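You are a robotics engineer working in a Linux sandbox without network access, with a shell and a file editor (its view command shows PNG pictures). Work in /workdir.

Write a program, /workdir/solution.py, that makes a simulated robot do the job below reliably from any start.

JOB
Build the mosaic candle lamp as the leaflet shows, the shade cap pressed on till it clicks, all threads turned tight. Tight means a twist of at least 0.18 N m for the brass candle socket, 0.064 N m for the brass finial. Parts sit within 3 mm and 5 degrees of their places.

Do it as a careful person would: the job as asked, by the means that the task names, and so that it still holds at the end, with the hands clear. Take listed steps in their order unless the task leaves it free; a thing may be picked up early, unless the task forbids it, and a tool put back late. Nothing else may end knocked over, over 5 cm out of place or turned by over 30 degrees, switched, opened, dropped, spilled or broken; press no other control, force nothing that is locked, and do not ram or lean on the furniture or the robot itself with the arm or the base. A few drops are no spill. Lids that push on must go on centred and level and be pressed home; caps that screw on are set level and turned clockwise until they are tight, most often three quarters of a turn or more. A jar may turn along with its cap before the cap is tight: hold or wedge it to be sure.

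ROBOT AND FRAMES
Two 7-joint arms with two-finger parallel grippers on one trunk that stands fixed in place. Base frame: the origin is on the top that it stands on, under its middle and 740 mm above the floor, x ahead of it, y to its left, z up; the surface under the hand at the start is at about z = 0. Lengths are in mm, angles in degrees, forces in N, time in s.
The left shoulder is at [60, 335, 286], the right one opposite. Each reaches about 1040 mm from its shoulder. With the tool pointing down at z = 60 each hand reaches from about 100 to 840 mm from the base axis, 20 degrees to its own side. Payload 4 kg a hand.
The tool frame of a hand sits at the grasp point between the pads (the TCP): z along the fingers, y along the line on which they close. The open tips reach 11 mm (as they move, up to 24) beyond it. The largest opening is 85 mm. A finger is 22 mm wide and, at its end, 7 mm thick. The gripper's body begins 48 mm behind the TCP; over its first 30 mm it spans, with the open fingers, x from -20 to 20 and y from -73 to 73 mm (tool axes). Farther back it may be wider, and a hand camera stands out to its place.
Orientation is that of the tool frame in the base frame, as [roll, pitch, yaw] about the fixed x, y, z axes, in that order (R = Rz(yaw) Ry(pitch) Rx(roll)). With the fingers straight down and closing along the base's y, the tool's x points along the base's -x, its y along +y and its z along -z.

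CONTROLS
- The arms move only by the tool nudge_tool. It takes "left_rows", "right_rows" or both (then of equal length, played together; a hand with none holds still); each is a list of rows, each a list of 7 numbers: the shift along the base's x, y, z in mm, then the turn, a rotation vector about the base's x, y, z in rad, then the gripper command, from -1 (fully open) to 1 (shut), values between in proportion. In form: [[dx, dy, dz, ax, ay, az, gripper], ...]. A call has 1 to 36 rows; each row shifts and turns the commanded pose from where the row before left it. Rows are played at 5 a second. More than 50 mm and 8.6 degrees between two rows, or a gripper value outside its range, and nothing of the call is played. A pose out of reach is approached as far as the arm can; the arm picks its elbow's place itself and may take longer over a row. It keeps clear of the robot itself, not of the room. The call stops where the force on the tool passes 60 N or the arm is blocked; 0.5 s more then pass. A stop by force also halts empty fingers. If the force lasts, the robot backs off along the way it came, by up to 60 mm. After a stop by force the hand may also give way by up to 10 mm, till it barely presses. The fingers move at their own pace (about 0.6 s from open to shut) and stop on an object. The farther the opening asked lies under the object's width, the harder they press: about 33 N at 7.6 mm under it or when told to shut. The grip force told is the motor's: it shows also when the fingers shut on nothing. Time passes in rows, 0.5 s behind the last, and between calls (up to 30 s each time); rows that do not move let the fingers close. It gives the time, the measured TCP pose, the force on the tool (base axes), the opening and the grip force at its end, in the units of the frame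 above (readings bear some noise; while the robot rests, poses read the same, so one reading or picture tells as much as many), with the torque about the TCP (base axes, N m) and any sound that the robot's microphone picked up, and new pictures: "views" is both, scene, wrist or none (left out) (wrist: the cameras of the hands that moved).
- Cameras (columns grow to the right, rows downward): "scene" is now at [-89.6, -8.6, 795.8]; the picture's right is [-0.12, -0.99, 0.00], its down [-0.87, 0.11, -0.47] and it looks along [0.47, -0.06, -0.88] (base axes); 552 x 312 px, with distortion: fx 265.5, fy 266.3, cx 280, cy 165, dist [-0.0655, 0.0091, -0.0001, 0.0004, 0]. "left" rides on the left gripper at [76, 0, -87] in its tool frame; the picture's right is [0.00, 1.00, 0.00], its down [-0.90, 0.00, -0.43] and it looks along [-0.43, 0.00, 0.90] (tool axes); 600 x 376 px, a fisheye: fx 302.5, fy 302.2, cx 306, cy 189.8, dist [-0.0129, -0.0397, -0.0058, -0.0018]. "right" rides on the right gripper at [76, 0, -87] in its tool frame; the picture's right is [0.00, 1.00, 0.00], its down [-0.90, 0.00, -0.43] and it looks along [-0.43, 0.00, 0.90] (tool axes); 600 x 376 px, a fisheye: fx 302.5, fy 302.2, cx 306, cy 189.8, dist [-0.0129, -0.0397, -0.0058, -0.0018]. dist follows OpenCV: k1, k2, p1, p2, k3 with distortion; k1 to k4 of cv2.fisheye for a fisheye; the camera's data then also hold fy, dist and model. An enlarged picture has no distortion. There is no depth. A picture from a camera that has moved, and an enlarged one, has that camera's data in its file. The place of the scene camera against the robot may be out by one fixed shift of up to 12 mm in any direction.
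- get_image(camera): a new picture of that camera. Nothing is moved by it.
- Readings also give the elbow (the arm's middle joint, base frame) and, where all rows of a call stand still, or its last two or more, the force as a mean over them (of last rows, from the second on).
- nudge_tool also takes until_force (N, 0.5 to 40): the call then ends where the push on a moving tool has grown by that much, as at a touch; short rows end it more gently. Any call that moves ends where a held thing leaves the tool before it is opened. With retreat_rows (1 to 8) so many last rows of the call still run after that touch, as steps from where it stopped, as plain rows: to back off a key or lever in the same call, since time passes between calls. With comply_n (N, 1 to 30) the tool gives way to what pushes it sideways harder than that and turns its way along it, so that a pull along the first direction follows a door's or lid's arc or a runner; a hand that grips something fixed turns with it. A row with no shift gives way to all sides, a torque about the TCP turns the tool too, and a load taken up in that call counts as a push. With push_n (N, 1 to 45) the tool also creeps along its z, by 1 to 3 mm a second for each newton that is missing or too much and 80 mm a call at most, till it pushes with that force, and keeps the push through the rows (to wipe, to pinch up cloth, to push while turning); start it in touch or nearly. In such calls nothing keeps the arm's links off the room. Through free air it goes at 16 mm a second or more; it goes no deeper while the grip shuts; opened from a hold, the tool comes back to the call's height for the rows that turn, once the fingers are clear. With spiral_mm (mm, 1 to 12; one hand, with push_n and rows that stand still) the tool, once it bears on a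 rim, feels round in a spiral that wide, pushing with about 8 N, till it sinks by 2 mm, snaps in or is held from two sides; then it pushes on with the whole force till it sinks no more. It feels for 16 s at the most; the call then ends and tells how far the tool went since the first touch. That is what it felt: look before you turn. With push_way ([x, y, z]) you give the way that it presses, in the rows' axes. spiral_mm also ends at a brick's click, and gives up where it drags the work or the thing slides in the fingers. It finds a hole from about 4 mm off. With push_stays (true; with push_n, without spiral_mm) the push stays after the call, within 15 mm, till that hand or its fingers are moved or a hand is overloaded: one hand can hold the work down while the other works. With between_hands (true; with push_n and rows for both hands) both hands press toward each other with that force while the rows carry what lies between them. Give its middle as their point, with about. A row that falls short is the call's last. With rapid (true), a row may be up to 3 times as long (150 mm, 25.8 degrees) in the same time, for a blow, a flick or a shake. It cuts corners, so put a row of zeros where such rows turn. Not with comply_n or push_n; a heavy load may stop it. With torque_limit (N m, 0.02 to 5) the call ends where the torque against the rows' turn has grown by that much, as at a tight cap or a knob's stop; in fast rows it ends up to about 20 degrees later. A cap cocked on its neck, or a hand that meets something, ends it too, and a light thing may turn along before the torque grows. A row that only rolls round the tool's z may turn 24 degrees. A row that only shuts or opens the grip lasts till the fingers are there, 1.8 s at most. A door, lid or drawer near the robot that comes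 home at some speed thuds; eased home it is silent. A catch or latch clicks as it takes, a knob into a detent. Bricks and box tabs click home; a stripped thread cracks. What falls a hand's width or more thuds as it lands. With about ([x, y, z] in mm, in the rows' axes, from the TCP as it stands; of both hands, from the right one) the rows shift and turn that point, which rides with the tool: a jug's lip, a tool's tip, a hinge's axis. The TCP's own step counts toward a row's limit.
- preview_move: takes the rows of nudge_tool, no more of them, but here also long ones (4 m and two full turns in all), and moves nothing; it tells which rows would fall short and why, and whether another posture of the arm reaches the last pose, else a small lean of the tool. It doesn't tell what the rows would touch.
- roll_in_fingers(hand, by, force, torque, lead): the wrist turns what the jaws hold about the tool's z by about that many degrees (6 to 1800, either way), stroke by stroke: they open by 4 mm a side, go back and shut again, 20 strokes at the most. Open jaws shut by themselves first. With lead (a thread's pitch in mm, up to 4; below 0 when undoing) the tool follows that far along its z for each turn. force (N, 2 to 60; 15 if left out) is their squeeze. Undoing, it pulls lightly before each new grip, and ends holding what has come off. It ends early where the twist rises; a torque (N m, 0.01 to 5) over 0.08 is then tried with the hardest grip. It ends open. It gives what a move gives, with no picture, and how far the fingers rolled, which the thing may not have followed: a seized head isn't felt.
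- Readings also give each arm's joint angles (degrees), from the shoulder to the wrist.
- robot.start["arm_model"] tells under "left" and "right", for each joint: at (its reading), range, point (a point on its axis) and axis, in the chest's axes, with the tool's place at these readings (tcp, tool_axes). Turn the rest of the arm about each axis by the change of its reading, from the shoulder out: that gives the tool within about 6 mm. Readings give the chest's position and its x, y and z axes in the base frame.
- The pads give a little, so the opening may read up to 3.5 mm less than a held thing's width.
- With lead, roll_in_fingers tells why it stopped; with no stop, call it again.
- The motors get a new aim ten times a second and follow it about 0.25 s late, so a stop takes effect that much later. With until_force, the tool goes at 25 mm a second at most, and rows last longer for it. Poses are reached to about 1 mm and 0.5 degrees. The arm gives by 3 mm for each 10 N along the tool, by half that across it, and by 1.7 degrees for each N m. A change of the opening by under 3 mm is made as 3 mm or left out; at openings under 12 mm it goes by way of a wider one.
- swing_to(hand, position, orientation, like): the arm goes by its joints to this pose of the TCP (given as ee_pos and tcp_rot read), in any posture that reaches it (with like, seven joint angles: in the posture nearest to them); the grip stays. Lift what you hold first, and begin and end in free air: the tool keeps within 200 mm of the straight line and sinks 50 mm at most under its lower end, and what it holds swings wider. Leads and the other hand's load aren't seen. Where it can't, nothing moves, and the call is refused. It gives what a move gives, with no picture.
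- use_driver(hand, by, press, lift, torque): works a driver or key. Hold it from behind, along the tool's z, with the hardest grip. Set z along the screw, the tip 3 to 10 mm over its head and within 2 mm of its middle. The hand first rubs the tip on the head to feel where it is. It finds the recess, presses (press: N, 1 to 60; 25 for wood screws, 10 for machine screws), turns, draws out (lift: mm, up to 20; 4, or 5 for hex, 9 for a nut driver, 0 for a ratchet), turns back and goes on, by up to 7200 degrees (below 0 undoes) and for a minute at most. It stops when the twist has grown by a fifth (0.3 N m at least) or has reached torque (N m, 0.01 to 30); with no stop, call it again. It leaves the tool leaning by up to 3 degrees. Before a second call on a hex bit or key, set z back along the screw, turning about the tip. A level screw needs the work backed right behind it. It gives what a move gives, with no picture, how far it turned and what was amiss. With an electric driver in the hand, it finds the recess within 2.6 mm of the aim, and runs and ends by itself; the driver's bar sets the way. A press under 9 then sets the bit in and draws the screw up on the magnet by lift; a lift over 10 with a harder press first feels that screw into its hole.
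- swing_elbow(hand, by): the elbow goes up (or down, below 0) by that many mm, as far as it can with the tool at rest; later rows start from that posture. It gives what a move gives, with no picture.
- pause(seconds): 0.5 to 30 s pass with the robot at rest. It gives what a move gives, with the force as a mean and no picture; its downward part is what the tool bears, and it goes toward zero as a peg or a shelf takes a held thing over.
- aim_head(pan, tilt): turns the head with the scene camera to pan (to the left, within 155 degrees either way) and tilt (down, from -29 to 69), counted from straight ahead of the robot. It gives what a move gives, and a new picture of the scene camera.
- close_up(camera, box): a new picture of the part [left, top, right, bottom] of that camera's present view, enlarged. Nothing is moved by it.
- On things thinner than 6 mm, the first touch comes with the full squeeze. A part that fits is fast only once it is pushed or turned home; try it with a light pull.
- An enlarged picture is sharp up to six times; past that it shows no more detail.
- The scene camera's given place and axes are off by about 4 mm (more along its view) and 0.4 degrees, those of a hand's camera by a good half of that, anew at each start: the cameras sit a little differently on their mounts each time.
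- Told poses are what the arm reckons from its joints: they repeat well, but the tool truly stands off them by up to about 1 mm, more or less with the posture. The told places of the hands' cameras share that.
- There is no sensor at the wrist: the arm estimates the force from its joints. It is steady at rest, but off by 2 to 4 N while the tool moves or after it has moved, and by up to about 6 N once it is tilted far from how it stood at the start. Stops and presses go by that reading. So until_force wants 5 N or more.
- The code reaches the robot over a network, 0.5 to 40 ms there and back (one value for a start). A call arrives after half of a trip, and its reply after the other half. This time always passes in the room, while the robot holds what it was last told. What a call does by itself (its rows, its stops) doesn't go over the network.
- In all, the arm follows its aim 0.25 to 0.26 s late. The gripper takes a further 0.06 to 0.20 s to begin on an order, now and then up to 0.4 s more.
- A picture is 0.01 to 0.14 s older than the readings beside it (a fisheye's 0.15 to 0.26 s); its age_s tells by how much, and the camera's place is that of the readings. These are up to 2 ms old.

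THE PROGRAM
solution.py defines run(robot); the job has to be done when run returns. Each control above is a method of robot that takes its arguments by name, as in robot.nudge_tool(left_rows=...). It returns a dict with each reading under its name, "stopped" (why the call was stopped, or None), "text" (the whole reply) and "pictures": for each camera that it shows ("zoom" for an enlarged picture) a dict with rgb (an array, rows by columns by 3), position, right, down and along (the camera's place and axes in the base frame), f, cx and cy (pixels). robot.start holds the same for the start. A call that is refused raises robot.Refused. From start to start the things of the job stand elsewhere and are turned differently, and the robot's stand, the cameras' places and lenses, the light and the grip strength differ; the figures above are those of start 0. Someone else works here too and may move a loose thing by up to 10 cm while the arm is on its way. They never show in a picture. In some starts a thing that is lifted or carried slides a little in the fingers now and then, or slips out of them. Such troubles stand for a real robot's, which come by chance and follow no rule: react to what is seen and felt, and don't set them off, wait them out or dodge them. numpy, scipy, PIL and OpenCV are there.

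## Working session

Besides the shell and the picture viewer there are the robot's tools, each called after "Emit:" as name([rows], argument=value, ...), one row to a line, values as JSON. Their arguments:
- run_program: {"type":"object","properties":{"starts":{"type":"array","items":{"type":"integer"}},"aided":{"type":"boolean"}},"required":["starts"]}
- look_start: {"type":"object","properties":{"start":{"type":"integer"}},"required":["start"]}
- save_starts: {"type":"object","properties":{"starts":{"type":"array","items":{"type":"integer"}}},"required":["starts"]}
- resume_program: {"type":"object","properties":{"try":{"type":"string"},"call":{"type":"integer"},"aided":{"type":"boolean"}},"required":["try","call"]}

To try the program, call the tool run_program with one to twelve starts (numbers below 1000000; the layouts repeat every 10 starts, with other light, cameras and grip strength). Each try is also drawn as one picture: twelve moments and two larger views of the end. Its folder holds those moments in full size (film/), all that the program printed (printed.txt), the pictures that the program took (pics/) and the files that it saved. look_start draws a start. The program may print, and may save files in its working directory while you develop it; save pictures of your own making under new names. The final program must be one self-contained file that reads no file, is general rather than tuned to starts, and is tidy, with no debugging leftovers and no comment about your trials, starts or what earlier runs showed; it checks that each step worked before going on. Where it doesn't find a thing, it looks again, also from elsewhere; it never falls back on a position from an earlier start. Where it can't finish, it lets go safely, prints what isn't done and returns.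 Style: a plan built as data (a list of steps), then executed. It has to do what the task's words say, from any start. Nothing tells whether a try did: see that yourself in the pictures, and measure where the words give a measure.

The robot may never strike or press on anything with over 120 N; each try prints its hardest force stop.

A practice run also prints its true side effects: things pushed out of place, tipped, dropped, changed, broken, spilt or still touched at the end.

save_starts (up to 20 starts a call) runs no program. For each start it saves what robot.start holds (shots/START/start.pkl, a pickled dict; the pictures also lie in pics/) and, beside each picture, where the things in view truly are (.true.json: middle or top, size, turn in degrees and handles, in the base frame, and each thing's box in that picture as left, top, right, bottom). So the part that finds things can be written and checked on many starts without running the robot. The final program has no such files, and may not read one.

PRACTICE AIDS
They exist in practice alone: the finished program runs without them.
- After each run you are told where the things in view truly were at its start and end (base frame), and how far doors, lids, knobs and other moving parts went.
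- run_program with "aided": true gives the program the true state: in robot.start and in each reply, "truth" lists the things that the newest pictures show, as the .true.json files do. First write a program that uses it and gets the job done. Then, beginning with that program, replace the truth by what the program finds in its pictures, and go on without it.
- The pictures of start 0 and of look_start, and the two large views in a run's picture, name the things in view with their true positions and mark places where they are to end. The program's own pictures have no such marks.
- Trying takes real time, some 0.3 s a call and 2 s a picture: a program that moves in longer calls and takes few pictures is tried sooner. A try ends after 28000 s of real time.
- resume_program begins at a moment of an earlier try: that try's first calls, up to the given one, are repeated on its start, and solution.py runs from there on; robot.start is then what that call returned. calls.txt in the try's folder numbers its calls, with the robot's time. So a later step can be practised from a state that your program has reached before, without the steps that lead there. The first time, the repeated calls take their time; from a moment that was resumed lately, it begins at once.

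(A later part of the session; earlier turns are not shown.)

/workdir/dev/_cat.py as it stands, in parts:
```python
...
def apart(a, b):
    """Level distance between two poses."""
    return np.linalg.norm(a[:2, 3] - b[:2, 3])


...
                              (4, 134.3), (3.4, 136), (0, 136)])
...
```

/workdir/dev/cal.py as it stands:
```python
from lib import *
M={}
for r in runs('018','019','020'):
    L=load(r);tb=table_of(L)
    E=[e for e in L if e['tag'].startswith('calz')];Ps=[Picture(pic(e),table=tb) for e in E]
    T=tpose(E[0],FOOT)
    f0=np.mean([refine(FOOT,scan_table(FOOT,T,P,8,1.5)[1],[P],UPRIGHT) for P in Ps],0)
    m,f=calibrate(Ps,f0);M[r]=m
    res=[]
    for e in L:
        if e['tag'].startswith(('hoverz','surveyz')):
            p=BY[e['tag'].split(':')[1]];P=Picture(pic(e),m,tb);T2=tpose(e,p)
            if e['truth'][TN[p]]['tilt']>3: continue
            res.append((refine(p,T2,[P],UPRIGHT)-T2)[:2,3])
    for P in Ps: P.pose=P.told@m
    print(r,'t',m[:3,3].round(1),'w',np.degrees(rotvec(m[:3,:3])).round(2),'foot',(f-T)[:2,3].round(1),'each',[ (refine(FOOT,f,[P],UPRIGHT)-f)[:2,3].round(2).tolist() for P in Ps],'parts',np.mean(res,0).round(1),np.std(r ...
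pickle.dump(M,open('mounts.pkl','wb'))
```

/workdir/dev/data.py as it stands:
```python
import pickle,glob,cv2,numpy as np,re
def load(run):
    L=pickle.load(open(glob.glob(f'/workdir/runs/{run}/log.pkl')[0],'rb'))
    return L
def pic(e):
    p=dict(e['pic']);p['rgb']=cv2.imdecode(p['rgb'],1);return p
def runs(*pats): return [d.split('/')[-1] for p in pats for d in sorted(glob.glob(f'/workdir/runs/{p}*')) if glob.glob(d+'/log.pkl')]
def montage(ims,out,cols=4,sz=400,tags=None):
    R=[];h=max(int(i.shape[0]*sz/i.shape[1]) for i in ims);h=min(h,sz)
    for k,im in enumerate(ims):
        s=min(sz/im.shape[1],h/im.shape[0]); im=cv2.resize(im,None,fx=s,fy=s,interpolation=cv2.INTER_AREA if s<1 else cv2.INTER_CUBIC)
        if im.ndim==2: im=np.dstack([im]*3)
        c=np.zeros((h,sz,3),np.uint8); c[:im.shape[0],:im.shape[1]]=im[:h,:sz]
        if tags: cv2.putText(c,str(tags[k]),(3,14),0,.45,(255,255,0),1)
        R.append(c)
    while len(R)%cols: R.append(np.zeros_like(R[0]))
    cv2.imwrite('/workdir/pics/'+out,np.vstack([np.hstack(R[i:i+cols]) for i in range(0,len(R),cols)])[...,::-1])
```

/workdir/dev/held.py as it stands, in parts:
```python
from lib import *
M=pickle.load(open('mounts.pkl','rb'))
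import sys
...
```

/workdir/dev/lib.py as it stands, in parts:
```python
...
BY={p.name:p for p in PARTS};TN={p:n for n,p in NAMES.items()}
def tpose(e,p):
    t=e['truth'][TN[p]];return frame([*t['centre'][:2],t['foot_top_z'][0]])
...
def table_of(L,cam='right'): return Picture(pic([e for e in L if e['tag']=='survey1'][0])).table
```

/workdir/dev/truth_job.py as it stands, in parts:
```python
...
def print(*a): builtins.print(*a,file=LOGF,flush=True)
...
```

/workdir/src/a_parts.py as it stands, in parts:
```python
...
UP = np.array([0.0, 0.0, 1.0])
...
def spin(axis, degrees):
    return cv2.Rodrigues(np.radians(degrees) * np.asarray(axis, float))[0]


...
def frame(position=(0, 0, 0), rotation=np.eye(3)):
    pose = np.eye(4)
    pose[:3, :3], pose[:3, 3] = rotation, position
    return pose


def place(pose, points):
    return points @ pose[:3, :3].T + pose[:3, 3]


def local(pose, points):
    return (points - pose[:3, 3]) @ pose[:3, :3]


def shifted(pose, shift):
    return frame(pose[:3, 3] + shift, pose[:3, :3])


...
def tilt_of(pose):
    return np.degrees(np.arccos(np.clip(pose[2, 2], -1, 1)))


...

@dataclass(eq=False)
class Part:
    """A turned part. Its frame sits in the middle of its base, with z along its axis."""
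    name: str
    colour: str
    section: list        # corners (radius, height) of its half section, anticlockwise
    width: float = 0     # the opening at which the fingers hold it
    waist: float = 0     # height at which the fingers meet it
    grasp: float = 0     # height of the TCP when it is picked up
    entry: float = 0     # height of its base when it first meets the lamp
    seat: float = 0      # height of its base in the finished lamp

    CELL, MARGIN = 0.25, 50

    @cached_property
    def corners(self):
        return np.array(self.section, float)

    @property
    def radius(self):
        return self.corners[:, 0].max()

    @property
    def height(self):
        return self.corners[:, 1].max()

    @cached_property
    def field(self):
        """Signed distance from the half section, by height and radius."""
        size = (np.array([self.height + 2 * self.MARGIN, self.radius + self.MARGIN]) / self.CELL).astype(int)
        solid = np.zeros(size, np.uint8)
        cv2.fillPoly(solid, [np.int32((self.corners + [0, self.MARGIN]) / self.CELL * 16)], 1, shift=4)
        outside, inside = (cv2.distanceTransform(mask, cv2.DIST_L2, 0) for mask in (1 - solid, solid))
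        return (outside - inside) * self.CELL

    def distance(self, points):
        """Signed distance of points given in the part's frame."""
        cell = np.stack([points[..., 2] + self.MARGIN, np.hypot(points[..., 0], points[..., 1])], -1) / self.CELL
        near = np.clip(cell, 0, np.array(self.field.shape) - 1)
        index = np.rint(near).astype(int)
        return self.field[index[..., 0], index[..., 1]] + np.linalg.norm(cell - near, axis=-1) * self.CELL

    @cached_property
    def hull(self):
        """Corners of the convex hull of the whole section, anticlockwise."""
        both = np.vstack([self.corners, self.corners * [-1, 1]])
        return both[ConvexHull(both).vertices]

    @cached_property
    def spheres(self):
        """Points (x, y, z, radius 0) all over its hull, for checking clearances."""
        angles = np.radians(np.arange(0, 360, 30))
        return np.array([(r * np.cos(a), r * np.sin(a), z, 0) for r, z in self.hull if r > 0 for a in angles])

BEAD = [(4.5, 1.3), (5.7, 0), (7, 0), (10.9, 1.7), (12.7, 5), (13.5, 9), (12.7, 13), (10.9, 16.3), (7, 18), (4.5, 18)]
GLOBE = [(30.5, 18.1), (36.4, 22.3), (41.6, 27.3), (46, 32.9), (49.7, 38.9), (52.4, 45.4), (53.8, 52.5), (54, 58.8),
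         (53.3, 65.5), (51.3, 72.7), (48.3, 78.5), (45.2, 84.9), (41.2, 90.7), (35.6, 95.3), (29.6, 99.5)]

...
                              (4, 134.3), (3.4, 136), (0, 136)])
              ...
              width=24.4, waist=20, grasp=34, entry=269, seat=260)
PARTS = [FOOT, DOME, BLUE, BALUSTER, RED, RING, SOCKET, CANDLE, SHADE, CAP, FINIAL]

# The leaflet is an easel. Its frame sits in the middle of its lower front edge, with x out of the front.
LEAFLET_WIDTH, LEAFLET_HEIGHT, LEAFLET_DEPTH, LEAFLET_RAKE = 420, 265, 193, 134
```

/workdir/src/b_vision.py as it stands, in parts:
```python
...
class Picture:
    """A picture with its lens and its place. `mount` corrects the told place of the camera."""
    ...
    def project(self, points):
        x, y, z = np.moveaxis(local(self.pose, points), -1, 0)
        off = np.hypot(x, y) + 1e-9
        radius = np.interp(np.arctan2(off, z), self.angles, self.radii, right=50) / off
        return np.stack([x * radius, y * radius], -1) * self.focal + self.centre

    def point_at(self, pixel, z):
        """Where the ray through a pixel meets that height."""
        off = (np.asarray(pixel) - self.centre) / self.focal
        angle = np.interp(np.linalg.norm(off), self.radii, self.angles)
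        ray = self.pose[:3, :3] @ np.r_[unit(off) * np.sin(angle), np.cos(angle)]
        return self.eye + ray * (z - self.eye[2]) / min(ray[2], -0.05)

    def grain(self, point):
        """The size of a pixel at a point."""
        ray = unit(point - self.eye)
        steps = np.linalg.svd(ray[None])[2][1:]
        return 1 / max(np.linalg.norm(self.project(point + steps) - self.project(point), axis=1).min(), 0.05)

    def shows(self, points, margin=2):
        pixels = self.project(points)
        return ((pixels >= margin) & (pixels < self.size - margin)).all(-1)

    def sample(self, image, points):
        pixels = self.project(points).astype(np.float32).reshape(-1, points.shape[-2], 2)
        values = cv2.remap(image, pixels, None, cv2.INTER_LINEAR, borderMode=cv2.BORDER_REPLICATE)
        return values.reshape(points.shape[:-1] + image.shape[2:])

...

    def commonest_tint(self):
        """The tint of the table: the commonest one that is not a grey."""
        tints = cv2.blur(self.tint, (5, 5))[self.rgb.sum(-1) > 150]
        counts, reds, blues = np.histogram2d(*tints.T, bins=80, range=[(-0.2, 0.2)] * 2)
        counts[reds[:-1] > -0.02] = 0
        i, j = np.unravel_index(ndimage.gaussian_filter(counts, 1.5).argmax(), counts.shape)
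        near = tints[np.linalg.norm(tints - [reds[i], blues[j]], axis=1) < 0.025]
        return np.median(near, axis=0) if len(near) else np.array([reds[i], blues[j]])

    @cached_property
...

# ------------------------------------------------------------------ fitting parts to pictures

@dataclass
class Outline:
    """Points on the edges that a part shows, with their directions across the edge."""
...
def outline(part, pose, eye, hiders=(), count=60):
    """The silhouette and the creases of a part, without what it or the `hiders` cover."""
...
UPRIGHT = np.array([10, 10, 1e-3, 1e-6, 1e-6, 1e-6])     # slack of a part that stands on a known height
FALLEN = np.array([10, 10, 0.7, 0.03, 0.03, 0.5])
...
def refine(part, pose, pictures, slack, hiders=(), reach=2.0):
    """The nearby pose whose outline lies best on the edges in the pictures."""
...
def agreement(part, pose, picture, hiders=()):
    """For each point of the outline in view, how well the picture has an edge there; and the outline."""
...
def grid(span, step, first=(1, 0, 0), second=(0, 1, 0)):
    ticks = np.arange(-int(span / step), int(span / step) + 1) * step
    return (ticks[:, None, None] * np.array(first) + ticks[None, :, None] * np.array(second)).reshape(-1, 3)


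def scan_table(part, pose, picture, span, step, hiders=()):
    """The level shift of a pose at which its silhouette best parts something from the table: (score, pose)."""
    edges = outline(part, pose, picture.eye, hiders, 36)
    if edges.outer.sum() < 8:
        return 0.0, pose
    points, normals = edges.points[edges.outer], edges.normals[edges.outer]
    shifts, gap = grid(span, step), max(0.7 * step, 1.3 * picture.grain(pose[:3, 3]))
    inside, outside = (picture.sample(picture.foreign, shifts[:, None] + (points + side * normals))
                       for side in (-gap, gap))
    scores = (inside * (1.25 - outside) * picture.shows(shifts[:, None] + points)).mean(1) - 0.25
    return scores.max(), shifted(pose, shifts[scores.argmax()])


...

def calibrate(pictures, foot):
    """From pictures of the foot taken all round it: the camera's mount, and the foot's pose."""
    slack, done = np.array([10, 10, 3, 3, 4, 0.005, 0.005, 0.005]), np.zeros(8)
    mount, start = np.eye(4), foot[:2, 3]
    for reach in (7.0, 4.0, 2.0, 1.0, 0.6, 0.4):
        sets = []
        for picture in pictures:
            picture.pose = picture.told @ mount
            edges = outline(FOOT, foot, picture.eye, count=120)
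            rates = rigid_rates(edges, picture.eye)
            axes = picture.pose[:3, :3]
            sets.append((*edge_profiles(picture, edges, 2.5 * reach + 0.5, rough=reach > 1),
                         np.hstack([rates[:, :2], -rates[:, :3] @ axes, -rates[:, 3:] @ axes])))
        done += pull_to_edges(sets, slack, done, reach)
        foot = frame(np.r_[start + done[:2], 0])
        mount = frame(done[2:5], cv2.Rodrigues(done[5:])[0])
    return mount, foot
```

```bash
cd /workdir/dev && python - <<'EOF'
s=open('/workdir/src/a_parts.py').read()
a=s.index('@dataclass(eq=False)');b=s.index('    CELL, MARGIN')
s=s[:a]+'''@dataclass(eq=False)
class Part:
    """A turned part. Its frame sits in the middle of its base, with z along its axis."""
    name: str
    colour: str
    section: list        # corners (radius, height) of its half section, anticlockwise
    rests: tuple = ()    # the tilts at which it can lie when it has fallen
    width: float = 0     # the opening at which the fingers hold it
    waist: float = 0     # height at which the fingers meet it
    grasp: float = 0     # height of the TCP when it is picked up
    entry: float = 0     # height of its base when it first meets the lamp
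    seat: float = 0      # height of its base in the finished lamp

'''+s[b:]
a=s.index('    @cached_property\n    def hull');b=s.index('BEAD = ')
s=s[:a]+'''    @cached_property
    def middle(self):
        """Its centre of mass."""
        rows, columns = np.nonzero(self.field < 0)
        return UP * (np.average(rows, weights=columns) * self.CELL - self.MARGIN)

    @cached_property
    def footing(self):
        """The tilt from which it still falls back on its base."""
        return np.degrees(np.arctan2(self.corners[self.corners[:, 1] == 0, 0].max(), self.middle[2]))

    @cached_property
    def spheres(self):
        """Points (x, y, z, radius 0) all over its convex hull, for checking clearances."""
        both = np.vstack([self.corners, self.corners * [-1, 1]])
        angles = np.radians(np.arange(0, 360, 30))
        return np.array([(r * np.cos(a), r * np.sin(a), z, 0)
                         for r, z in both[ConvexHull(both).vertices] if r > 0 for a in angles])

    def on_table(self, rotation, point):
        """Its pose when it touches the table, so turned, with its middle over that point."""
        r, z = self.corners.T
        lowest = (z * rotation[2, 2] - r * np.hypot(*rotation[:2, 2])).min()
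        return frame(np.r_[(point - rotation @ self.middle)[:2], -lowest], rotation)

    def attitudes(self):
        """Every way in which it can lie on the table, upright first."""
        return [spin(UP, way) @ spin([0, 1, 0], tilt)
                for tilt in (0, *self.rests) for way in (range(0, 360, 15) if tilt % 180 else [0])]


'''+s[b:]
a=s.index('FOOT = Part');b=s.index('PARTS = [')
s=s[:a]+'''FOOT = Part("foot", "brass", [(0, 0), (57, 0), (58, 6), (51.2, 10.5), (40, 15), (26, 18), (4, 18), (4, 134.3),
                              (3.4, 136), (0, 136)])
DOME = Part("dome", "brass", [(4.5, 1.3), (5.7, 0), (26, 0), (26, 8.7), (20, 17.1), (8.2, 24), (4.5, 24)],
            rests=(90, 150, 180), width=50.5, waist=4, grasp=24, entry=136, seat=18)
BLUE = Part("blue bead", "blue", BEAD, rests=(70, 90, 110, 180), width=26, waist=9, grasp=26, entry=136, seat=42)
BALUSTER = Part("baluster", "brass", [(4.5, 1.3), (5.7, 0), (10, 0), (16, 10.3), (16.6, 16.6), (8, 31.2), (7.7, 37),
                                      (11.6, 41), (12.1, 44.3), (4.5, 44.3)],
                rests=(60, 99, 180), width=32, waist=14, grasp=33, entry=136, seat=60)
RED = Part("red bead", "red", BEAD, rests=(70, 90, 110, 180), width=26, waist=9, grasp=26, entry=136, seat=104)
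RING = Part("shade ring", "brass", [(4.5, 1.3), (5.7, 0), (27.7, 0), (29.1, 1.4), (29.2, 15), (27.2, 15), (26, 3.9),
                                    (4.5, 3.9)], rests=(90, 180), width=57.3, waist=8, grasp=22, entry=136, seat=122)
SOCKET = Part("candle socket", "brass", [(0, 12), (4, 12), (4, 1.3), (5.3, 0), (15.6, 0), (16.5, 29), (13.5, 29),
                                         (12.4, 15), (0, 15)],
              rests=(88, 180), width=32, waist=19, grasp=38, entry=136, seat=126)
CANDLE = Part("candle", "cream", [(0, 0), (10.7, 0), (12, 1.3), (12, 32), (11.3, 38.3), (0.6, 38.3), (0.6, 43),
                                  (0, 43)], rests=(90, 180), width=23.6, waist=22, grasp=46, entry=155, seat=141)
SHADE = Part("shade", "mosaic", [(21.6, 0), (24, 0), (24, 14), *GLOBE, (21.7, 103), (21.8, 118), (19.2, 118)],
             rests=(56, 73, 90, 107, 124, 180), width=43.6, waist=111, grasp=124, entry=184, seat=126)
CAP = Part("shade cap", "brass", [(0, 13), (22.3, 12), (22.3, 1.5), (23.8, 0), (26, 0), (26, 13.2), (25.3, 15),
                                  (20.8, 22.3), (8.5, 27.3), (2.4, 27.3), (2.2, 36.6), (0, 36.6)],
           rests=(90, 141), width=52, waist=8, grasp=25, entry=244, seat=233)
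FINIAL = Part("finial", "brass", [(0, 10), (2.6, 10), (2.6, 1.3), (3.8, 0), (8.8, 0), (10, 1.2), (10, 12), (11.7, 16),
                                  (12.3, 20.5), (9.8, 26.3), (1, 39.3), (0, 39.3)],
              rests=(83, 118), width=24.4, waist=20, grasp=34, entry=269, seat=260)
'''+s[b:]
s=s.replace('''

# The leaflet is an easel.''','''

TINTS = {"brass": (0.14, -0.16), "red": (0.37, 0.03), "blue": (-0.01, 0.25), "cream": (0.06, -0.02),
         "mosaic": (-0.01, 0.03)}      # red and blue against green, counted from the table's tint

# The leaflet is an easel.''')
open('/workdir/src/a_parts.py','w').write(s)

s=open('/workdir/src/b_vision.py').read()
s=s.replace('''

# ------------------------------------------------------------------ fitting parts to pictures
''','''
    def patches(self):
        """Whatever lies on the table with table round it: (point, radius, colour), the largest first."""
        gaps, _ = ndimage.label(self.foreign < 0.5)
        mask = np.bincount(gaps.ravel())[gaps] < 150
        depth = cv2.distanceTransform(np.uint8(mask | (gaps == 0)), cv2.DIST_L2, 5)
        peaks = np.argwhere((depth >= 2.5) & (depth == cv2.dilate(depth, np.ones((5, 5)))))
        angles = np.radians(np.arange(0, 360, 10))
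        circle, taken = np.column_stack([np.sin(angles), np.cos(angles)]), []
        for peak in sorted(peaks, key=lambda peak: -depth[tuple(peak)]):
            size = depth[tuple(peak)]
            round_ = ndimage.map_coordinates(self.foreign, (peak + circle * (1.5 * size + 3)).T, order=0, cval=0.7)
            if round_.mean() > 0.6 or any(np.linalg.norm(peak - other) < 1.3 * reach for other, reach in taken):
                continue
            taken.append((peak, size))
            inside = np.int32(peak + circle * size * np.array([0.3, 0.55, 0.8])[:, None, None]).reshape(-1, 2)
            tint = np.median(self.tint[tuple(np.clip(inside, 0, self.size[::-1] - 1).T)], axis=0) - self.table
            point = self.point_at(peak[::-1], 12)
            yield point, size * self.grain(point), min(TINTS, key=lambda name: np.linalg.norm(tint - TINTS[name]))


# ------------------------------------------------------------------ fitting parts to pictures
''')
a=s.index('def scan_table');b=s.index('def calibrate')
s=s[:a]+'''def standing_out(picture, edges, shifts):
    """For each shift of an outline, how well it has something inside it and the table outside."""
    if edges.outer.sum() < 8:
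        return np.zeros(len(shifts))
    points, normals = edges.points[edges.outer], edges.normals[edges.outer]
    gap = max(1.0, 1.3 * picture.grain(points[0]))
    inside, outside = (picture.sample(picture.foreign, shifts[:, None] + (points + side * normals))
                       for side in (-gap - 1.2, gap))
    return (inside * (1.25 - outside) * picture.shows(shifts[:, None] + points)).mean(1) - 0.25


def scan_table(part, pose, picture, span, step, hiders=()):
    """The level shift of a pose at which it stands out best from the table: (score, pose)."""
    shifts = grid(span, step)
    scores = standing_out(picture, outline(part, pose, picture.eye, hiders, 36), shifts)
    return scores.max(), shifted(pose, shifts[scores.argmax()])


def likeness(part, pose, pictures):
    """How well the pictures show this part, so posed, on the table; from 0 to 1."""
    marks = []
    for picture in pictures:
        matches, edges = agreement(part, pose, picture)
        marks += [matches.mean(), standing_out(picture, edges, np.zeros((1, 3)))[0]]
    return np.mean(marks)


def recognise(parts, pictures, point, fallen):
    """Which of the parts the pictures show near a point, and how it lies: (likeness, part, pose)."""
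    eye, found = pictures[0].eye, []
    for part in parts:
        guesses = []
        for rotation in part.attitudes()[:None if fallen else 1]:
            height = place(part.on_table(rotation, point), part.middle)[2]
            pose = part.on_table(rotation, point + (eye - point) * (height - point[2]) / (eye[2] - point[2]))
            guesses.append(scan_table(part, pose, pictures[0], 7 + part.height / 8, 1.3))
        ranked = sorted(guesses[1:], key=lambda guess: -guess[0])
        for _, pose in guesses[:1] + ranked[:12] + [guess for guess in ranked[12:] if tilt_of(guess[1]) > 179]:
            upright = tilt_of(pose) < 1
            pose = refine(part, pose, pictures, UPRIGHT if upright else FALLEN, reach=2.5)
            found.append((likeness(part, pose, pictures) + 0.02 * upright, part, pose))
    return max(found, key=lambda entry: entry[0])


def fit_near(part, pose, picture, shifts, slack, hiders=()):
    """A part against any background, within those shifts of a pose: (agreement, pose)."""
    edges = outline(part, pose, picture.eye, hiders, 50)
    gap = max(0.6, 1.5 * picture.grain(pose[:3, 3]))
    one, two = (picture.sample(picture.features, shifts[:, None] + (edges.points + side * edges.normals))
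                for side in (-gap, gap))
    contrast = np.linalg.norm(one - two, axis=-1) / (one[..., 2] + two[..., 2] + 24)
    scores, tries = (contrast / (contrast + 0.12)).mean(1), [pose]
    for _ in range(3):
        best = shifts[scores.argmax()]
        tries.append(shifted(pose, best))
        scores[np.linalg.norm(shifts - best, axis=1) < 3] = 0
    tries = [refine(part, each, [picture], slack, hiders, reach=1.2) for each in tries]
    return max(((agreement(part, each, picture, hiders)[0].mean(), each) for each in tries), key=lambda fit: fit[0])


'''+s[b:]
open('/workdir/src/b_vision.py','w').write(s)
EOF
cat > rec.py <<'EOF'
from lib import *
import time,sys
M=pickle.load(open('mounts.pkl','rb'))
np.set_printoptions(suppress=True,linewidth=150,precision=2)
miss={};extra=[];rad={};res={}
for r in runs('018','019','020'):
    L=load(r);tb=table_of(L)
    for e in L:
        if e['tag'] in('survey0','survey1','cal0','cal2'):
            P=Picture(pic(e),M[r],tb);S=list(P.patches());used=set()
            for p in PARTS:
                T=tpose(e,p);c=place(T,p.middle)
                hit=[i for i,(x,s,col) in enumerate(S) if p.distance(local(T,x+(P.eye-x)*np.linspace(-.05,.5,150)[:,None])).min()<5];used|=set(hit)
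                ok=[i for i in hit if S[i][2]==p.colour]
                if ok: rad.setdefault(p.name,[]).append((S[ok[0]][1],np.linalg.norm(P.point_at(P.project(S[ok[0]][0]),c[2])-c)))
                elif P.shows(c,15) and P.project(c)[1]<225: miss.setdefault(p.name,[]).append((r[4:],e['tag'],P.project(c).round().tolist(),[S[i][1:] for i in hit]))
            extra.append([(x.round()[:2].tolist(),round(s),col) for i,(x,s,col) in enumerate(S) if i not in used and x[0]>0 and np.linalg.norm(x)<1000])
for k,v in rad.items(): print(k,len(v),np.percentile(v,[0,50,100],axis=0).T.ravel())
for k,v in miss.items(): print('MISS',k,len(v),v[:3])
print(np.mean([len(x) for x in extra]));print(extra[:6])
EOF
python rec.py
```

```text
foot 64 [49.07 55.29 56.97  0.72  4.47 14.76]
dome 53 [ 5.56 23.75 27.96  0.5   4.72 21.53]
blue bead 53 [ 3.89 13.06 14.83  0.24  3.18  8.92]
baluster 44 [14.32 15.66 17.28  0.49  4.68 11.01]
shade ring 59 [11.36 27.43 31.12  0.56  2.4  15.75]
candle socket 42 [14.02 16.03 20.75  0.4   4.46 11.22]
candle 54 [ 8.66 13.59 15.16  0.7   4.02 13.08]
shade 41 [42.09 54.51 76.35  1.06  4.62 63.62]
shade cap 45 [22.01 24.5  26.09  0.52  8.36 20.52]
finial 62 [ 9.69 11.79 12.36  0.26  2.35  4.3 ]
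red bead 46 [11.45 12.81 15.23  0.44  2.64  9.26]
MISS foot 4 [('start1', 'survey0', [244.0, 73.0], []), ('start1', 'survey1', [462.0, 101.0], []), ('start1', 'cal0', [304.0, 118.0], [])]
MISS blue bead 4 [('start1', 'survey0', [138.0, 79.0], []), ('start1', 'survey1', [352.0, 86.0], []), ('start5', 'survey0', [68.0, 73.0], [(np.float64(12.19943277898338), 'mosaic')])]
MISS baluster 2 [('start1', 'survey0', [415.0, 40.0], []), ('start1', 'survey1', [559.0, 93.0], [])]
MISS shade ring 2 [('start1', 'survey0', [103.0, 90.0], []), ('start1', 'survey1', [294.0, 89.0], [])]
MISS candle socket 1 [('start1', 'survey0', [73.0, 33.0], [])]
MISS candle 7 [('start1', 'survey0', [328.0, 44.0], []), ('start1', 'survey1', [520.0, 89.0], []), ('start1', 'cal0', [326.0, 218.0], [])]
MISS shade 2 [('start1', 'survey0', [96.0, 196.0], []), ('start1', 'survey1', [282.0, 216.0], [])]
MISS shade cap 2 [('start1', 'survey0', [430.0, 95.0], []), ('start1', 'survey1', [562.0, 133.0], [])]
MISS finial 4 [('start1', 'survey0', [194.0, 145.0], []), ('start1', 'survey1', [409.0, 163.0], []), ('start1', 'cal0', [214.0, 36.0], [])]
MISS dome 2 [('start1', 'survey1', [535.0, 42.0], []), ('start1', 'cal2', [152.0, 22.0], [])]
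MISS red bead 3 [('start1', 'survey1', [503.0, 45.0], []), ('start1', 'cal0', [386.0, 192.0], []), ('start1', 'cal2', [193.0, 80.0], [])]
3.4705882352941178
[[([388.0, -326.0], 14, 'brass')], [], [([397.0, -343.0], 14, 'brass')], [([390.0, -333.0], 14, 'brass')], [([290.0, 453.0], 0, 'mosaic')], [([80.0, 731.0], 0, 'mosaic'), ([804.0, -567.0], 136, 'cream'), ([62.0, 339.0], 40, 'cream')]]
```

```bash
cd /workdir/dev && python - <<'EOF'
from lib import *
ims=[];tags=[]
for r in runs('018','019','020'):
    L=load(r);print(r,[Picture(pic(e)).table.round(3).tolist() for e in L if e['tag'] in('survey0','survey1','cal0','cal1')])
for r in ['018_start1','019_start5','019_start2']:
    L=load(r);tb=table_of(L)
    e=[e for e in L if e['tag']=='survey0'][0];P=Picture(pic(e),table=tb);im=pic(e)['rgb'].copy()
    for x,s,c in P.patches(): cv2.circle(im,tuple(P.project(x).round().astype(int)),int(s/P.grain(x)) if s>.1 else 3,(255,0,255),1)
    ims+=[im,(P.foreign*255).astype(np.uint8)]
montage(ims,'m.png',2,700)
EOF
```

```text
018_start1 [[-0.029999999329447746, -0.019999999552965164], [-0.03200000151991844, -0.020999999716877937], [-0.02500000037252903, 0.027000000700354576], [-0.03700000047683716, -0.014000000432133675]]
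019_start2 [[-0.035999998450279236, -0.054999999701976776], [-0.03799999877810478, -0.05299999937415123], [-0.03700000047683716, -0.05299999937415123], [-0.03700000047683716, -0.05400000140070915]]
019_start5 [[-0.026000000536441803, -0.05400000140070915], [-0.02800000086426735, -0.052000001072883606], [-0.027000000700354576, -0.05299999937415123], [-0.027000000700354576, -0.05299999937415123]]
019_start7 [[-0.04500000178813934, -0.05000000074505806], [-0.04800000041723251, -0.04600000008940697], [-0.04600000008940697, -0.04899999871850014], [-0.04600000008940697, -0.04899999871850014]]
019_start8 [[-0.04399999976158142, -0.04600000008940697], [-0.04600000008940697, -0.04399999976158142], [-0.04399999976158142, -0.04699999839067459], [-0.04500000178813934, -0.04600000008940697]]
020_start110 [[-0.03999999910593033, -0.04699999839067459], [-0.041999999433755875, -0.04500000178813934], [-0.04100000113248825, -0.04600000008940697], [-0.04100000113248825, -0.04600000008940697]]
020_start211 [[-0.02500000037252903, -0.05000000074505806], [-0.027000000700354576, -0.04500000178813934], [-0.026000000536441803, -0.04699999839067459], [-0.026000000536441803, -0.04800000041723251]]
020_start3 [[-0.04500000178813934, -0.039000000804662704], [-0.04699999839067459, -0.03700000047683716], [-0.04699999839067459, -0.039000000804662704], [-0.04699999839067459, -0.03700000047683716]]
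020_start312 [[-0.03799999877810478, -0.04800000041723251], [-0.03999999910593033, -0.04500000178813934], [-0.039000000804662704, -0.04600000008940697], [-0.03999999910593033, -0.04600000008940697]]
020_start4 [[-0.04699999839067459, -0.04100000113248825], [-0.04800000041723251, -0.03999999910593033], [-0.04800000041723251, -0.04100000113248825], [-0.04800000041723251, -0.03999999910593033]]
020_start413 [[-0.04600000008940697, -0.04600000008940697], [-0.04800000041723251, -0.0430000014603138], [-0.04699999839067459, -0.04600000008940697], [-0.04699999839067459, -0.04399999976158142]]
020_start514 [[-0.023000000044703484, -0.052000001072883606], [-0.02500000037252903, -0.05000000074505806], [-0.02500000037252903, -0.052000001072883606], [-0.024000000208616257, -0.050999999046325684]]
020_start6 [[-0.0430000014603138, -0.04899999871850014], [-0.04500000178813934, -0.04600000008940697], [-0.04500000178813934, -0.04800000041723251], [-0.04399999976158142, -0.04699999839067459]]
020_start615 [[-0.03200000151991844, -0.054999999701976776], [-0.03400000184774399, -0.05400000140070915], [-0.032999999821186066, -0.054999999701976776], [-0.032999999821186066, -0.054999999701976776]]
020_start716 [[-0.03400000184774399, -0.04699999839067459], [-0.035999998450279236, -0.04500000178813934], [-0.035999998450279236, -0.04600000008940697], [-0.035999998450279236, -0.04699999839067459]]
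020_start817 [[-0.035999998450279236, -0.04800000041723251], [-0.03799999877810478, -0.04399999976158142], [-0.03799999877810478, -0.04800000041723251], [-0.03799999877810478, -0.04800000041723251]]
020_start9 [[-0.03200000151991844, -0.05700000002980232], [-0.032999999821186066, -0.0560000017285347], [-0.032999999821186066, -0.05700000002980232], [-0.03200000151991844, -0.05700000002980232]]
```

View /workdir/pics/m.png

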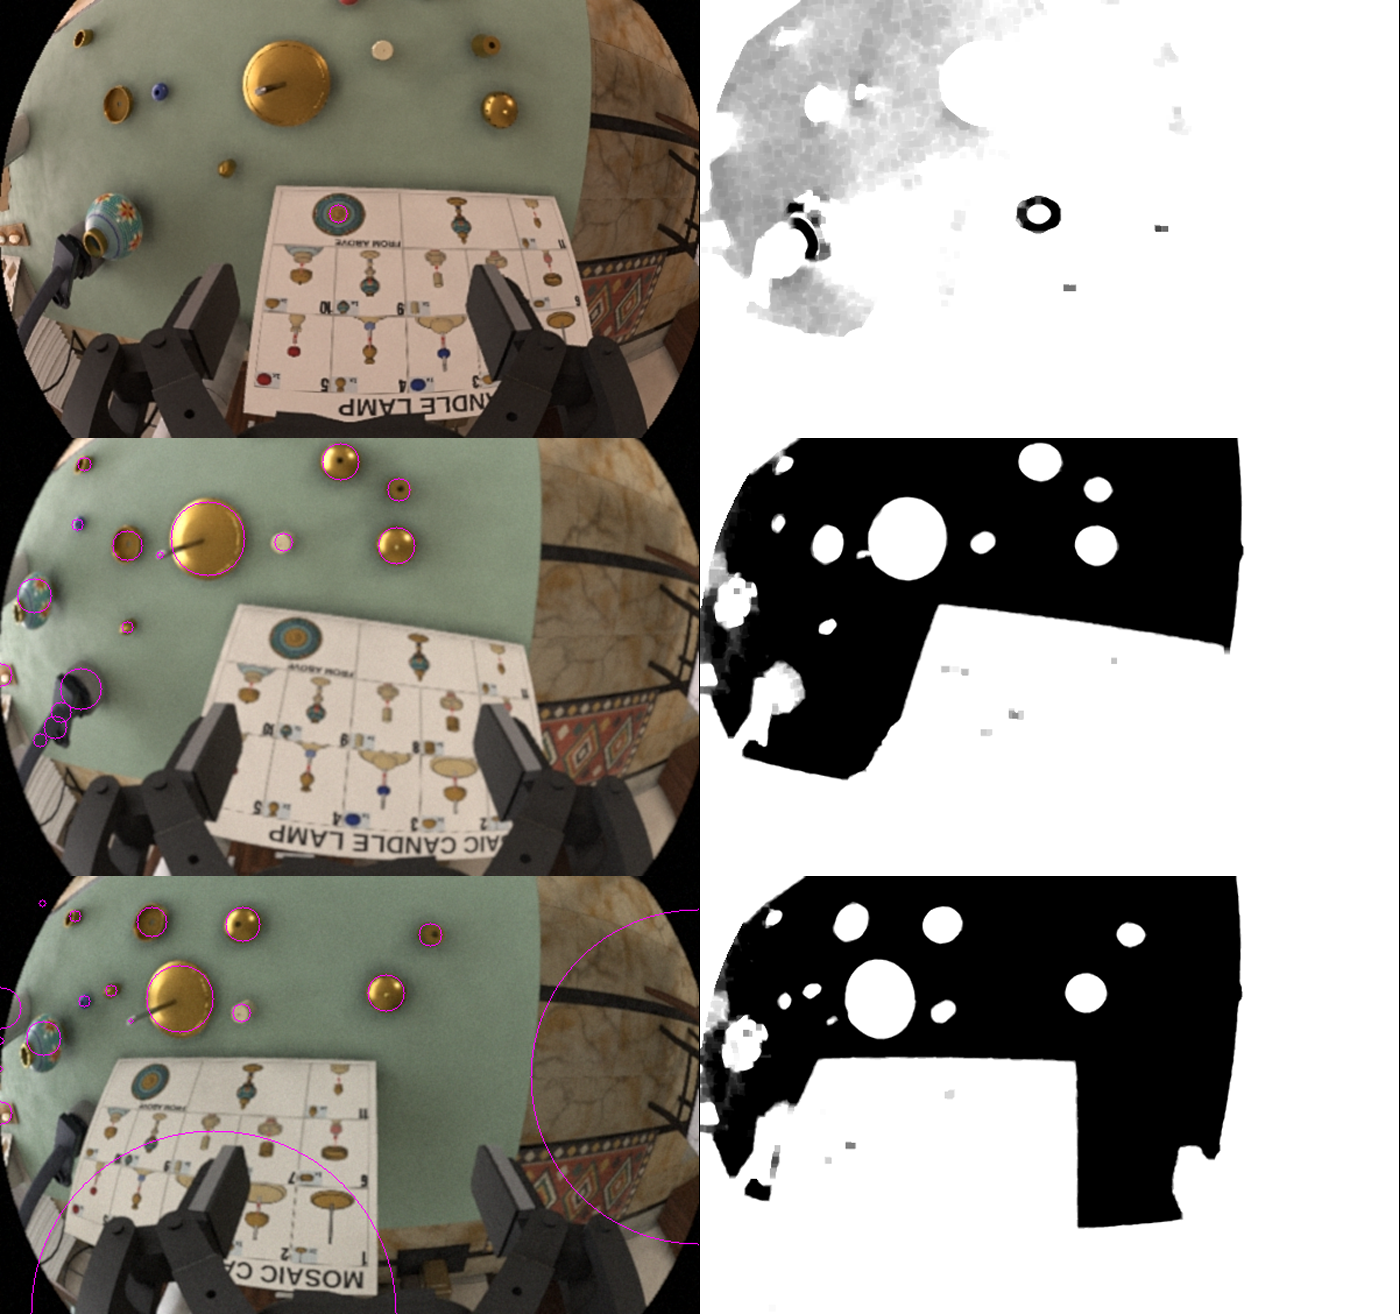

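```bash
cd /workdir/dev && python - <<'EOF'
s=open('/workdir/src/b_vision.py').read()
a=s.index('    def commonest_tint');b=s.index('    @cached_property\n    def foreign')
s=s[:a]+'''    def commonest_tint(self):
        """The tint of the table: the least red one among those that fill much of the picture."""
        tints = cv2.blur(self.tint, (5, 5))[self.rgb.sum(-1) > 150]
        counts, reds, blues = np.histogram2d(*tints.T, bins=80, range=[(-0.2, 0.2)] * 2)
        counts = ndimage.gaussian_filter(counts, 1.5)
        i, j = np.argwhere((counts == ndimage.maximum_filter(counts, 5)) & (counts >= 0.3 * counts.max()))[0]
        return np.median(tints[np.linalg.norm(tints - [reds[i], blues[j]], axis=1) < 0.025], axis=0)

'''+s[b:]
s=s.replace("order=0, cval=0.7)","order=0, cval=1)")
s=s.replace("""            point = self.point_at(peak[::-1], 12)
            yield point, size * self.grain(point), min(TINTS, key=lambda name: np.linalg.norm(tint - TINTS[name]))
""","""            point = self.point_at(peak[::-1], 12)
            yield point, size * self.grain(point), min(TINTS, key=lambda name: np.linalg.norm(tint - TINTS[name]))
""")
open('/workdir/src/b_vision.py','w').write(s)
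EOF
python - <<'EOF'
import sys;sys.path.insert(0,'/workdir/dev')
from lib import *
for r in runs('018','019')+['020_start514']:
    L=load(r);print(r,[Picture(pic(e)).table.astype(float).round(3).tolist() for e in L if e['tag'] in('survey0','survey1','cal0','cal1')])
import glob
for f in sorted(glob.glob('/workdir/shots/*/start.pkl')):
    S=pickle.load(open(f,'rb'));print(f.split('/')[-2],[Picture(S['pictures'][c]).table.astype(float).round(3).tolist() for c in('left','right')],end='; ')
EOF
python cal.py | head -2; python rec.py
```

```text
018_start1 [[-0.001, -0.063], [-0.003, -0.059], [-0.002, -0.062], [-0.002, -0.062]]
019_start2 [[-0.036, -0.055], [-0.038, -0.053], [-0.037, -0.053], [-0.037, -0.054]]
019_start5 [[-0.026, -0.054], [-0.028, -0.052], [-0.027, -0.053], [-0.027, -0.053]]
019_start7 [[-0.045, -0.05], [-0.048, -0.046], [-0.046, -0.049], [-0.046, -0.049]]
019_start8 [[-0.044, -0.046], [-0.046, -0.044], [-0.044, -0.047], [-0.045, -0.046]]
020_start514 [[-0.023, -0.052], [-0.025, -0.05], [-0.025, -0.052], [-0.024, -0.051]]
0 [[-0.039, -0.049], [-0.047, -0.042]]; 1 [[-0.047, -0.036], [-0.001, -0.061]]; 10 [[-0.047, -0.043], [-0.036, -0.048]]; 11 [[-0.028, -0.061], [-0.013, -0.057]]; 12 [[-0.038, -0.052], [-0.031, -0.052]]; 13 [[-0.051, -0.044], [-0.034, -0.051]]; 14 [[-0.047, -0.045], [-0.04, -0.043]]; 15 [[-0.035, -0.052], [-0.028, -0.051]]; 16 [[-0.05, -0.045], [-0.028, -0.048]]; 17 [[-0.035, -0.053], [-0.04, -0.044]]; 18 [[-0.042, -0.04], [-0.038, -0.047]]; 19 [[-0.029, -0.044], [-0.018, -0.053]]; 2 [[-0.043, -0.049], [-0.036, -0.054]]; 3 [[-0.038, -0.043], [-0.046, -0.039]]; 4 [[-0.037, -0.054], [-0.046, -0.041]]; 5 [[-0.037, -0.052], [-0.026, -0.053]]; 6 [[-0.035, -0.057], [-0.042, -0.049]]; 7 [[-0.034, -0.056], [-0.044, -0.05]]; 8 [[-0.049, -0.045],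 [-0.043, -0.046]]; 9 [[-0.045, -0.053], [-0.031, -0.056]]; 018_start1 t [ 2.4  2.8 -2.2] w [-0.11 -0.22 -0.12] foot [ 0.1 -0.6] each [[0.38, -0.18], [-0.12, 0.3], [-0.01, -0.4]] parts [ 0.5 -0. ] [0.63 0.75]
019_start2 t [-1.8  0.8 -5.6] w [-0.07 -0.04  0.01] foot [-1.4  0.3] each [[-0.02, 0.02], [-0.04, -0.06], [0.05, -0.02]] parts [-1.3  1. ] [0.44 0.68]
foot 68 [49.07 55.29 57.05  0.72  4.47 14.76]
blue bead 58 [ 3.89 13.   14.83  0.24  2.99  8.92]
baluster 49 [14.32 15.64 17.28  0.49  4.47 11.01]
red bead 53 [ 6.44 12.74 15.23  0.44  2.37  9.26]
shade ring 62 [11.36 27.41 31.12  0.56  2.41 15.75]
candle socket 46 [14.02 15.99 20.75  0.4   4.46 11.22]
candle 63 [ 8.66 13.6  16.67  0.7   4.19 18.85]
shade 43 [42.09 54.48 76.35  1.06  4.62 63.62]
shade cap 51 [22.01 24.23 26.09  0.52  8.07 20.52]
finial 66 [ 9.69 11.78 12.36  0.26  2.3   4.3 ]
dome 56 [ 5.56 23.51 27.96  0.5   4.47 21.53]
MISS blue bead 1 [('start5', 'survey0', [68.0, 73.0], [(np.float64(12.199428994217035), 'mosaic')])]
0.9411764705882353
[[], [([38.0, -348.0], 54, 'mosaic'), ([23.0, 378.0], 46, 'cream')], [], [], [], [([62.0, 339.0], 40, 'cream')]]
```

```bash
cd /workdir/dev && cat > rec2.py <<'EOF'
from lib import *
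import time,sys
M=pickle.load(open('mounts.pkl','rb'))
np.set_printoptions(suppress=True,linewidth=170,precision=2)
res={};t0=time.time();n=0
kind=sys.argv[1];R=runs('018','019','020')
for r in (R if kind=='surveyz' else R[::2]):
    L=load(r);tb=table_of(L);m=np.eye(4) if kind=='surveyz' else M[r]
    for e in L:
        k=e['tag'].split(':')
        if k[0] in('survey0','survey1','hover'): W=Picture(pic(e),m,tb);S=None
        if k[0]==kind:
            p=BY[k[1]];T=tpose(e,p);P=Picture(pic(e),m,tb)
            if not P.shows(place(T,p.spheres[:,:3])).all() or e['truth'][TN[p]]['tilt']>3: continue
            S=S or list(W.patches())
            hit=[x for x,s,col in S if p.distance(local(T,x+(P.eye-x)*np.linspace(-.05,.5,150)[:,None])).min()<8]
            if not hit: print('nohit',r,k);continue
            sc={q.name:recognise([q],[P],hit[0],False) for q in PARTS if q.colour==p.colour}
            own=sc.pop(p.name);b=max(sc.values(),key=lambda f:f[0]) if sc else (0,p)
            fal=0
            if kind=='hoverz' and p is not FOOT:
                orig=Part.attitudes;Part.attitudes=lambda s:orig(s)[1:2]+orig(s)[1:]
                f=recognise([p],[P],hit[0],True);Part.attitudes=orig;fal=f[0]
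                if own[0]-fal<.08: print('  close',r,p.name,round(own[0],2),round(fal,2),round(tilt_of(f[2])))
            res.setdefault(p.name,[]).append((own[0],b[0],own[0]-b[0],apart(own[2],T),own[0]-fal));n+=1
            if own[0]-b[0]<.08: print('  conf',r,p.name,round(own[0],2),b[1].name,round(b[0],2))
for k,v in res.items(): print('%-14s'%k,len(v),np.percentile(v,[0,50,100],axis=0).T.ravel())
print((time.time()-t0)/n)
EOF
python rec2.py surveyz > o1 & python rec2.py hoverz > o2; wait; cat o1 o2
```

```text
  conf 019_start5 dome 0.79 shade cap 0.75
  conf 020_start110 shade cap 0.71 dome 0.73
nohit 020_start211 ['surveyz', 'red bead']
  conf 020_start4 dome 0.78 shade cap 0.77
  conf 020_start413 dome 0.78 shade cap 0.73
  conf 020_start514 dome 0.81 shade cap 0.78
  conf 020_start6 dome 0.79 shade cap 0.77
  conf 020_start615 dome 0.81 shade cap 0.76
  conf 020_start716 dome 0.78 shade cap 0.82
nohit 020_start9 ['surveyz', 'blue bead']
foot           17 [0.74 0.87 0.95 0.05 0.07 0.09 0.66 0.81 0.86 0.04 3.17 7.59 0.74 0.87 0.95]
baluster       15 [0.85 0.88 0.93 0.48 0.58 0.71 0.15 0.3  0.37 0.27 2.83 6.47 0.85 0.88 0.93]
red bead       6 [0.76 0.81 0.85 0.   0.   0.   0.76 0.81 0.85 0.51 3.59 6.25 0.76 0.81 0.85]
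candle         17 [0.8  0.85 0.91 0.   0.   0.   0.8  0.85 0.91 0.47 2.44 7.11 0.8  0.85 0.91]
shade cap      17 [ 0.71  0.8   0.86  0.53  0.6   0.73 -0.02  0.22  0.29  0.24  2.82  6.5   0.71  0.8   0.86]
blue bead      14 [0.7  0.83 0.87 0.   0.   0.   0.7  0.83 0.87 0.3  3.4  7.59 0.7  0.83 0.87]
shade ring     17 [0.76 0.89 0.93 0.32 0.34 0.41 0.42 0.55 0.6  0.4  2.8  7.95 0.76 0.89 0.93]
candle socket  13 [0.85 0.91 0.94 0.23 0.5  0.63 0.29 0.41 0.68 0.6  2.89 8.33 0.85 0.91 0.94]
shade          17 [0.45 0.75 0.81 0.   0.   0.   0.45 0.75 0.81 0.54 3.04 8.6  0.45 0.75 0.81]
finial         17 [0.74 0.78 0.88 0.1  0.19 0.24 0.55 0.61 0.67 0.32 2.89 6.67 0.74 0.78 0.88]
dome           12 [ 0.71  0.79  0.83  0.49  0.74  0.82 -0.04  0.05  0.34  0.16  3.03  5.33  0.71  0.79  0.83]
0.30129523630495425
  close 018_start1 blue bead 0.78 0.74 69
  close 018_start1 red bead 0.73 0.68 70
  close 018_start1 candle 0.81 0.78 180
  close 019_start5 blue bead 0.74 0.7 69
  close 019_start5 red bead 0.78 0.72 70
  close 019_start5 candle 0.83 0.78 180
  close 019_start8 blue bead 0.75 0.71 70
  close 019_start8 red bead 0.75 0.72 70
  close 019_start8 candle 0.85 0.81 180
  close 020_start211 blue bead 0.77 0.72 70
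  close 020_start211 red bead 0.76 0.72 69
  close 020_start211 candle 0.82 0.77 180
  close 020_start312 blue bead 0.79 0.75 69
  close 020_start312 red bead 0.75 0.73 70
  close 020_start312 candle 0.82 0.78 180
  close 020_start413 blue bead 0.74 0.7 69
  close 020_start413 red bead 0.74 0.7 70
  close 020_start413 candle 0.82 0.77 180
  close 020_start6 blue bead 0.71 0.66 69
  close 020_start6 red bead 0.75 0.7 69
  close 020_start6 candle 0.82 0.77 180
  close 020_start716 blue bead 0.69 0.66 69
  close 020_start716 red bead 0.73 0.69 69
  close 020_start716 candle 0.82 0.77 180
  close 020_start9 blue bead 0.74 0.7 70
  close 020_start9 red bead 0.76 0.74 70
dome           11 [0.77 0.79 0.81 0.44 0.56 0.62 0.19 0.24 0.33 0.47 1.93 2.77 0.34 0.39 0.45]
blue bead      9 [0.69 0.74 0.79 0.   0.   0.   0.69 0.74 0.79 0.74 1.57 2.64 0.03 0.04 0.05]
baluster       10 [0.86 0.87 0.89 0.39 0.43 0.48 0.38 0.44 0.48 1.4  1.81 2.26 0.42 0.43 0.46]
red bead       9 [0.73 0.75 0.78 0.   0.   0.   0.73 0.75 0.78 0.6  1.79 2.55 0.01 0.04 0.06]
shade ring     10 [0.82 0.84 0.9  0.33 0.34 0.36 0.47 0.49 0.56 0.64 1.55 2.17 0.25 0.28 0.38]
candle socket  9 [0.87 0.88 0.91 0.46 0.49 0.51 0.37 0.4  0.41 0.31 1.23 1.81 0.32 0.33 0.34]
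candle         8 [0.81 0.82 0.85 0.   0.   0.   0.81 0.82 0.85 0.78 1.5  2.46 0.04 0.05 0.05]
shade          8 [0.62 0.65 0.69 0.   0.   0.   0.62 0.65 0.69 0.12 1.84 3.43 0.09 0.11 0.19]
shade cap      7 [0.75 0.78 0.79 0.44 0.47 0.49 0.26 0.3  0.35 0.97 1.49 2.88 0.32 0.34 0.37]
finial         7 [0.69 0.72 0.73 0.11 0.13 0.19 0.54 0.59 0.62 1.31 1.58 2.42 0.32 0.37 0.4 ]
1.5722097239711068
```

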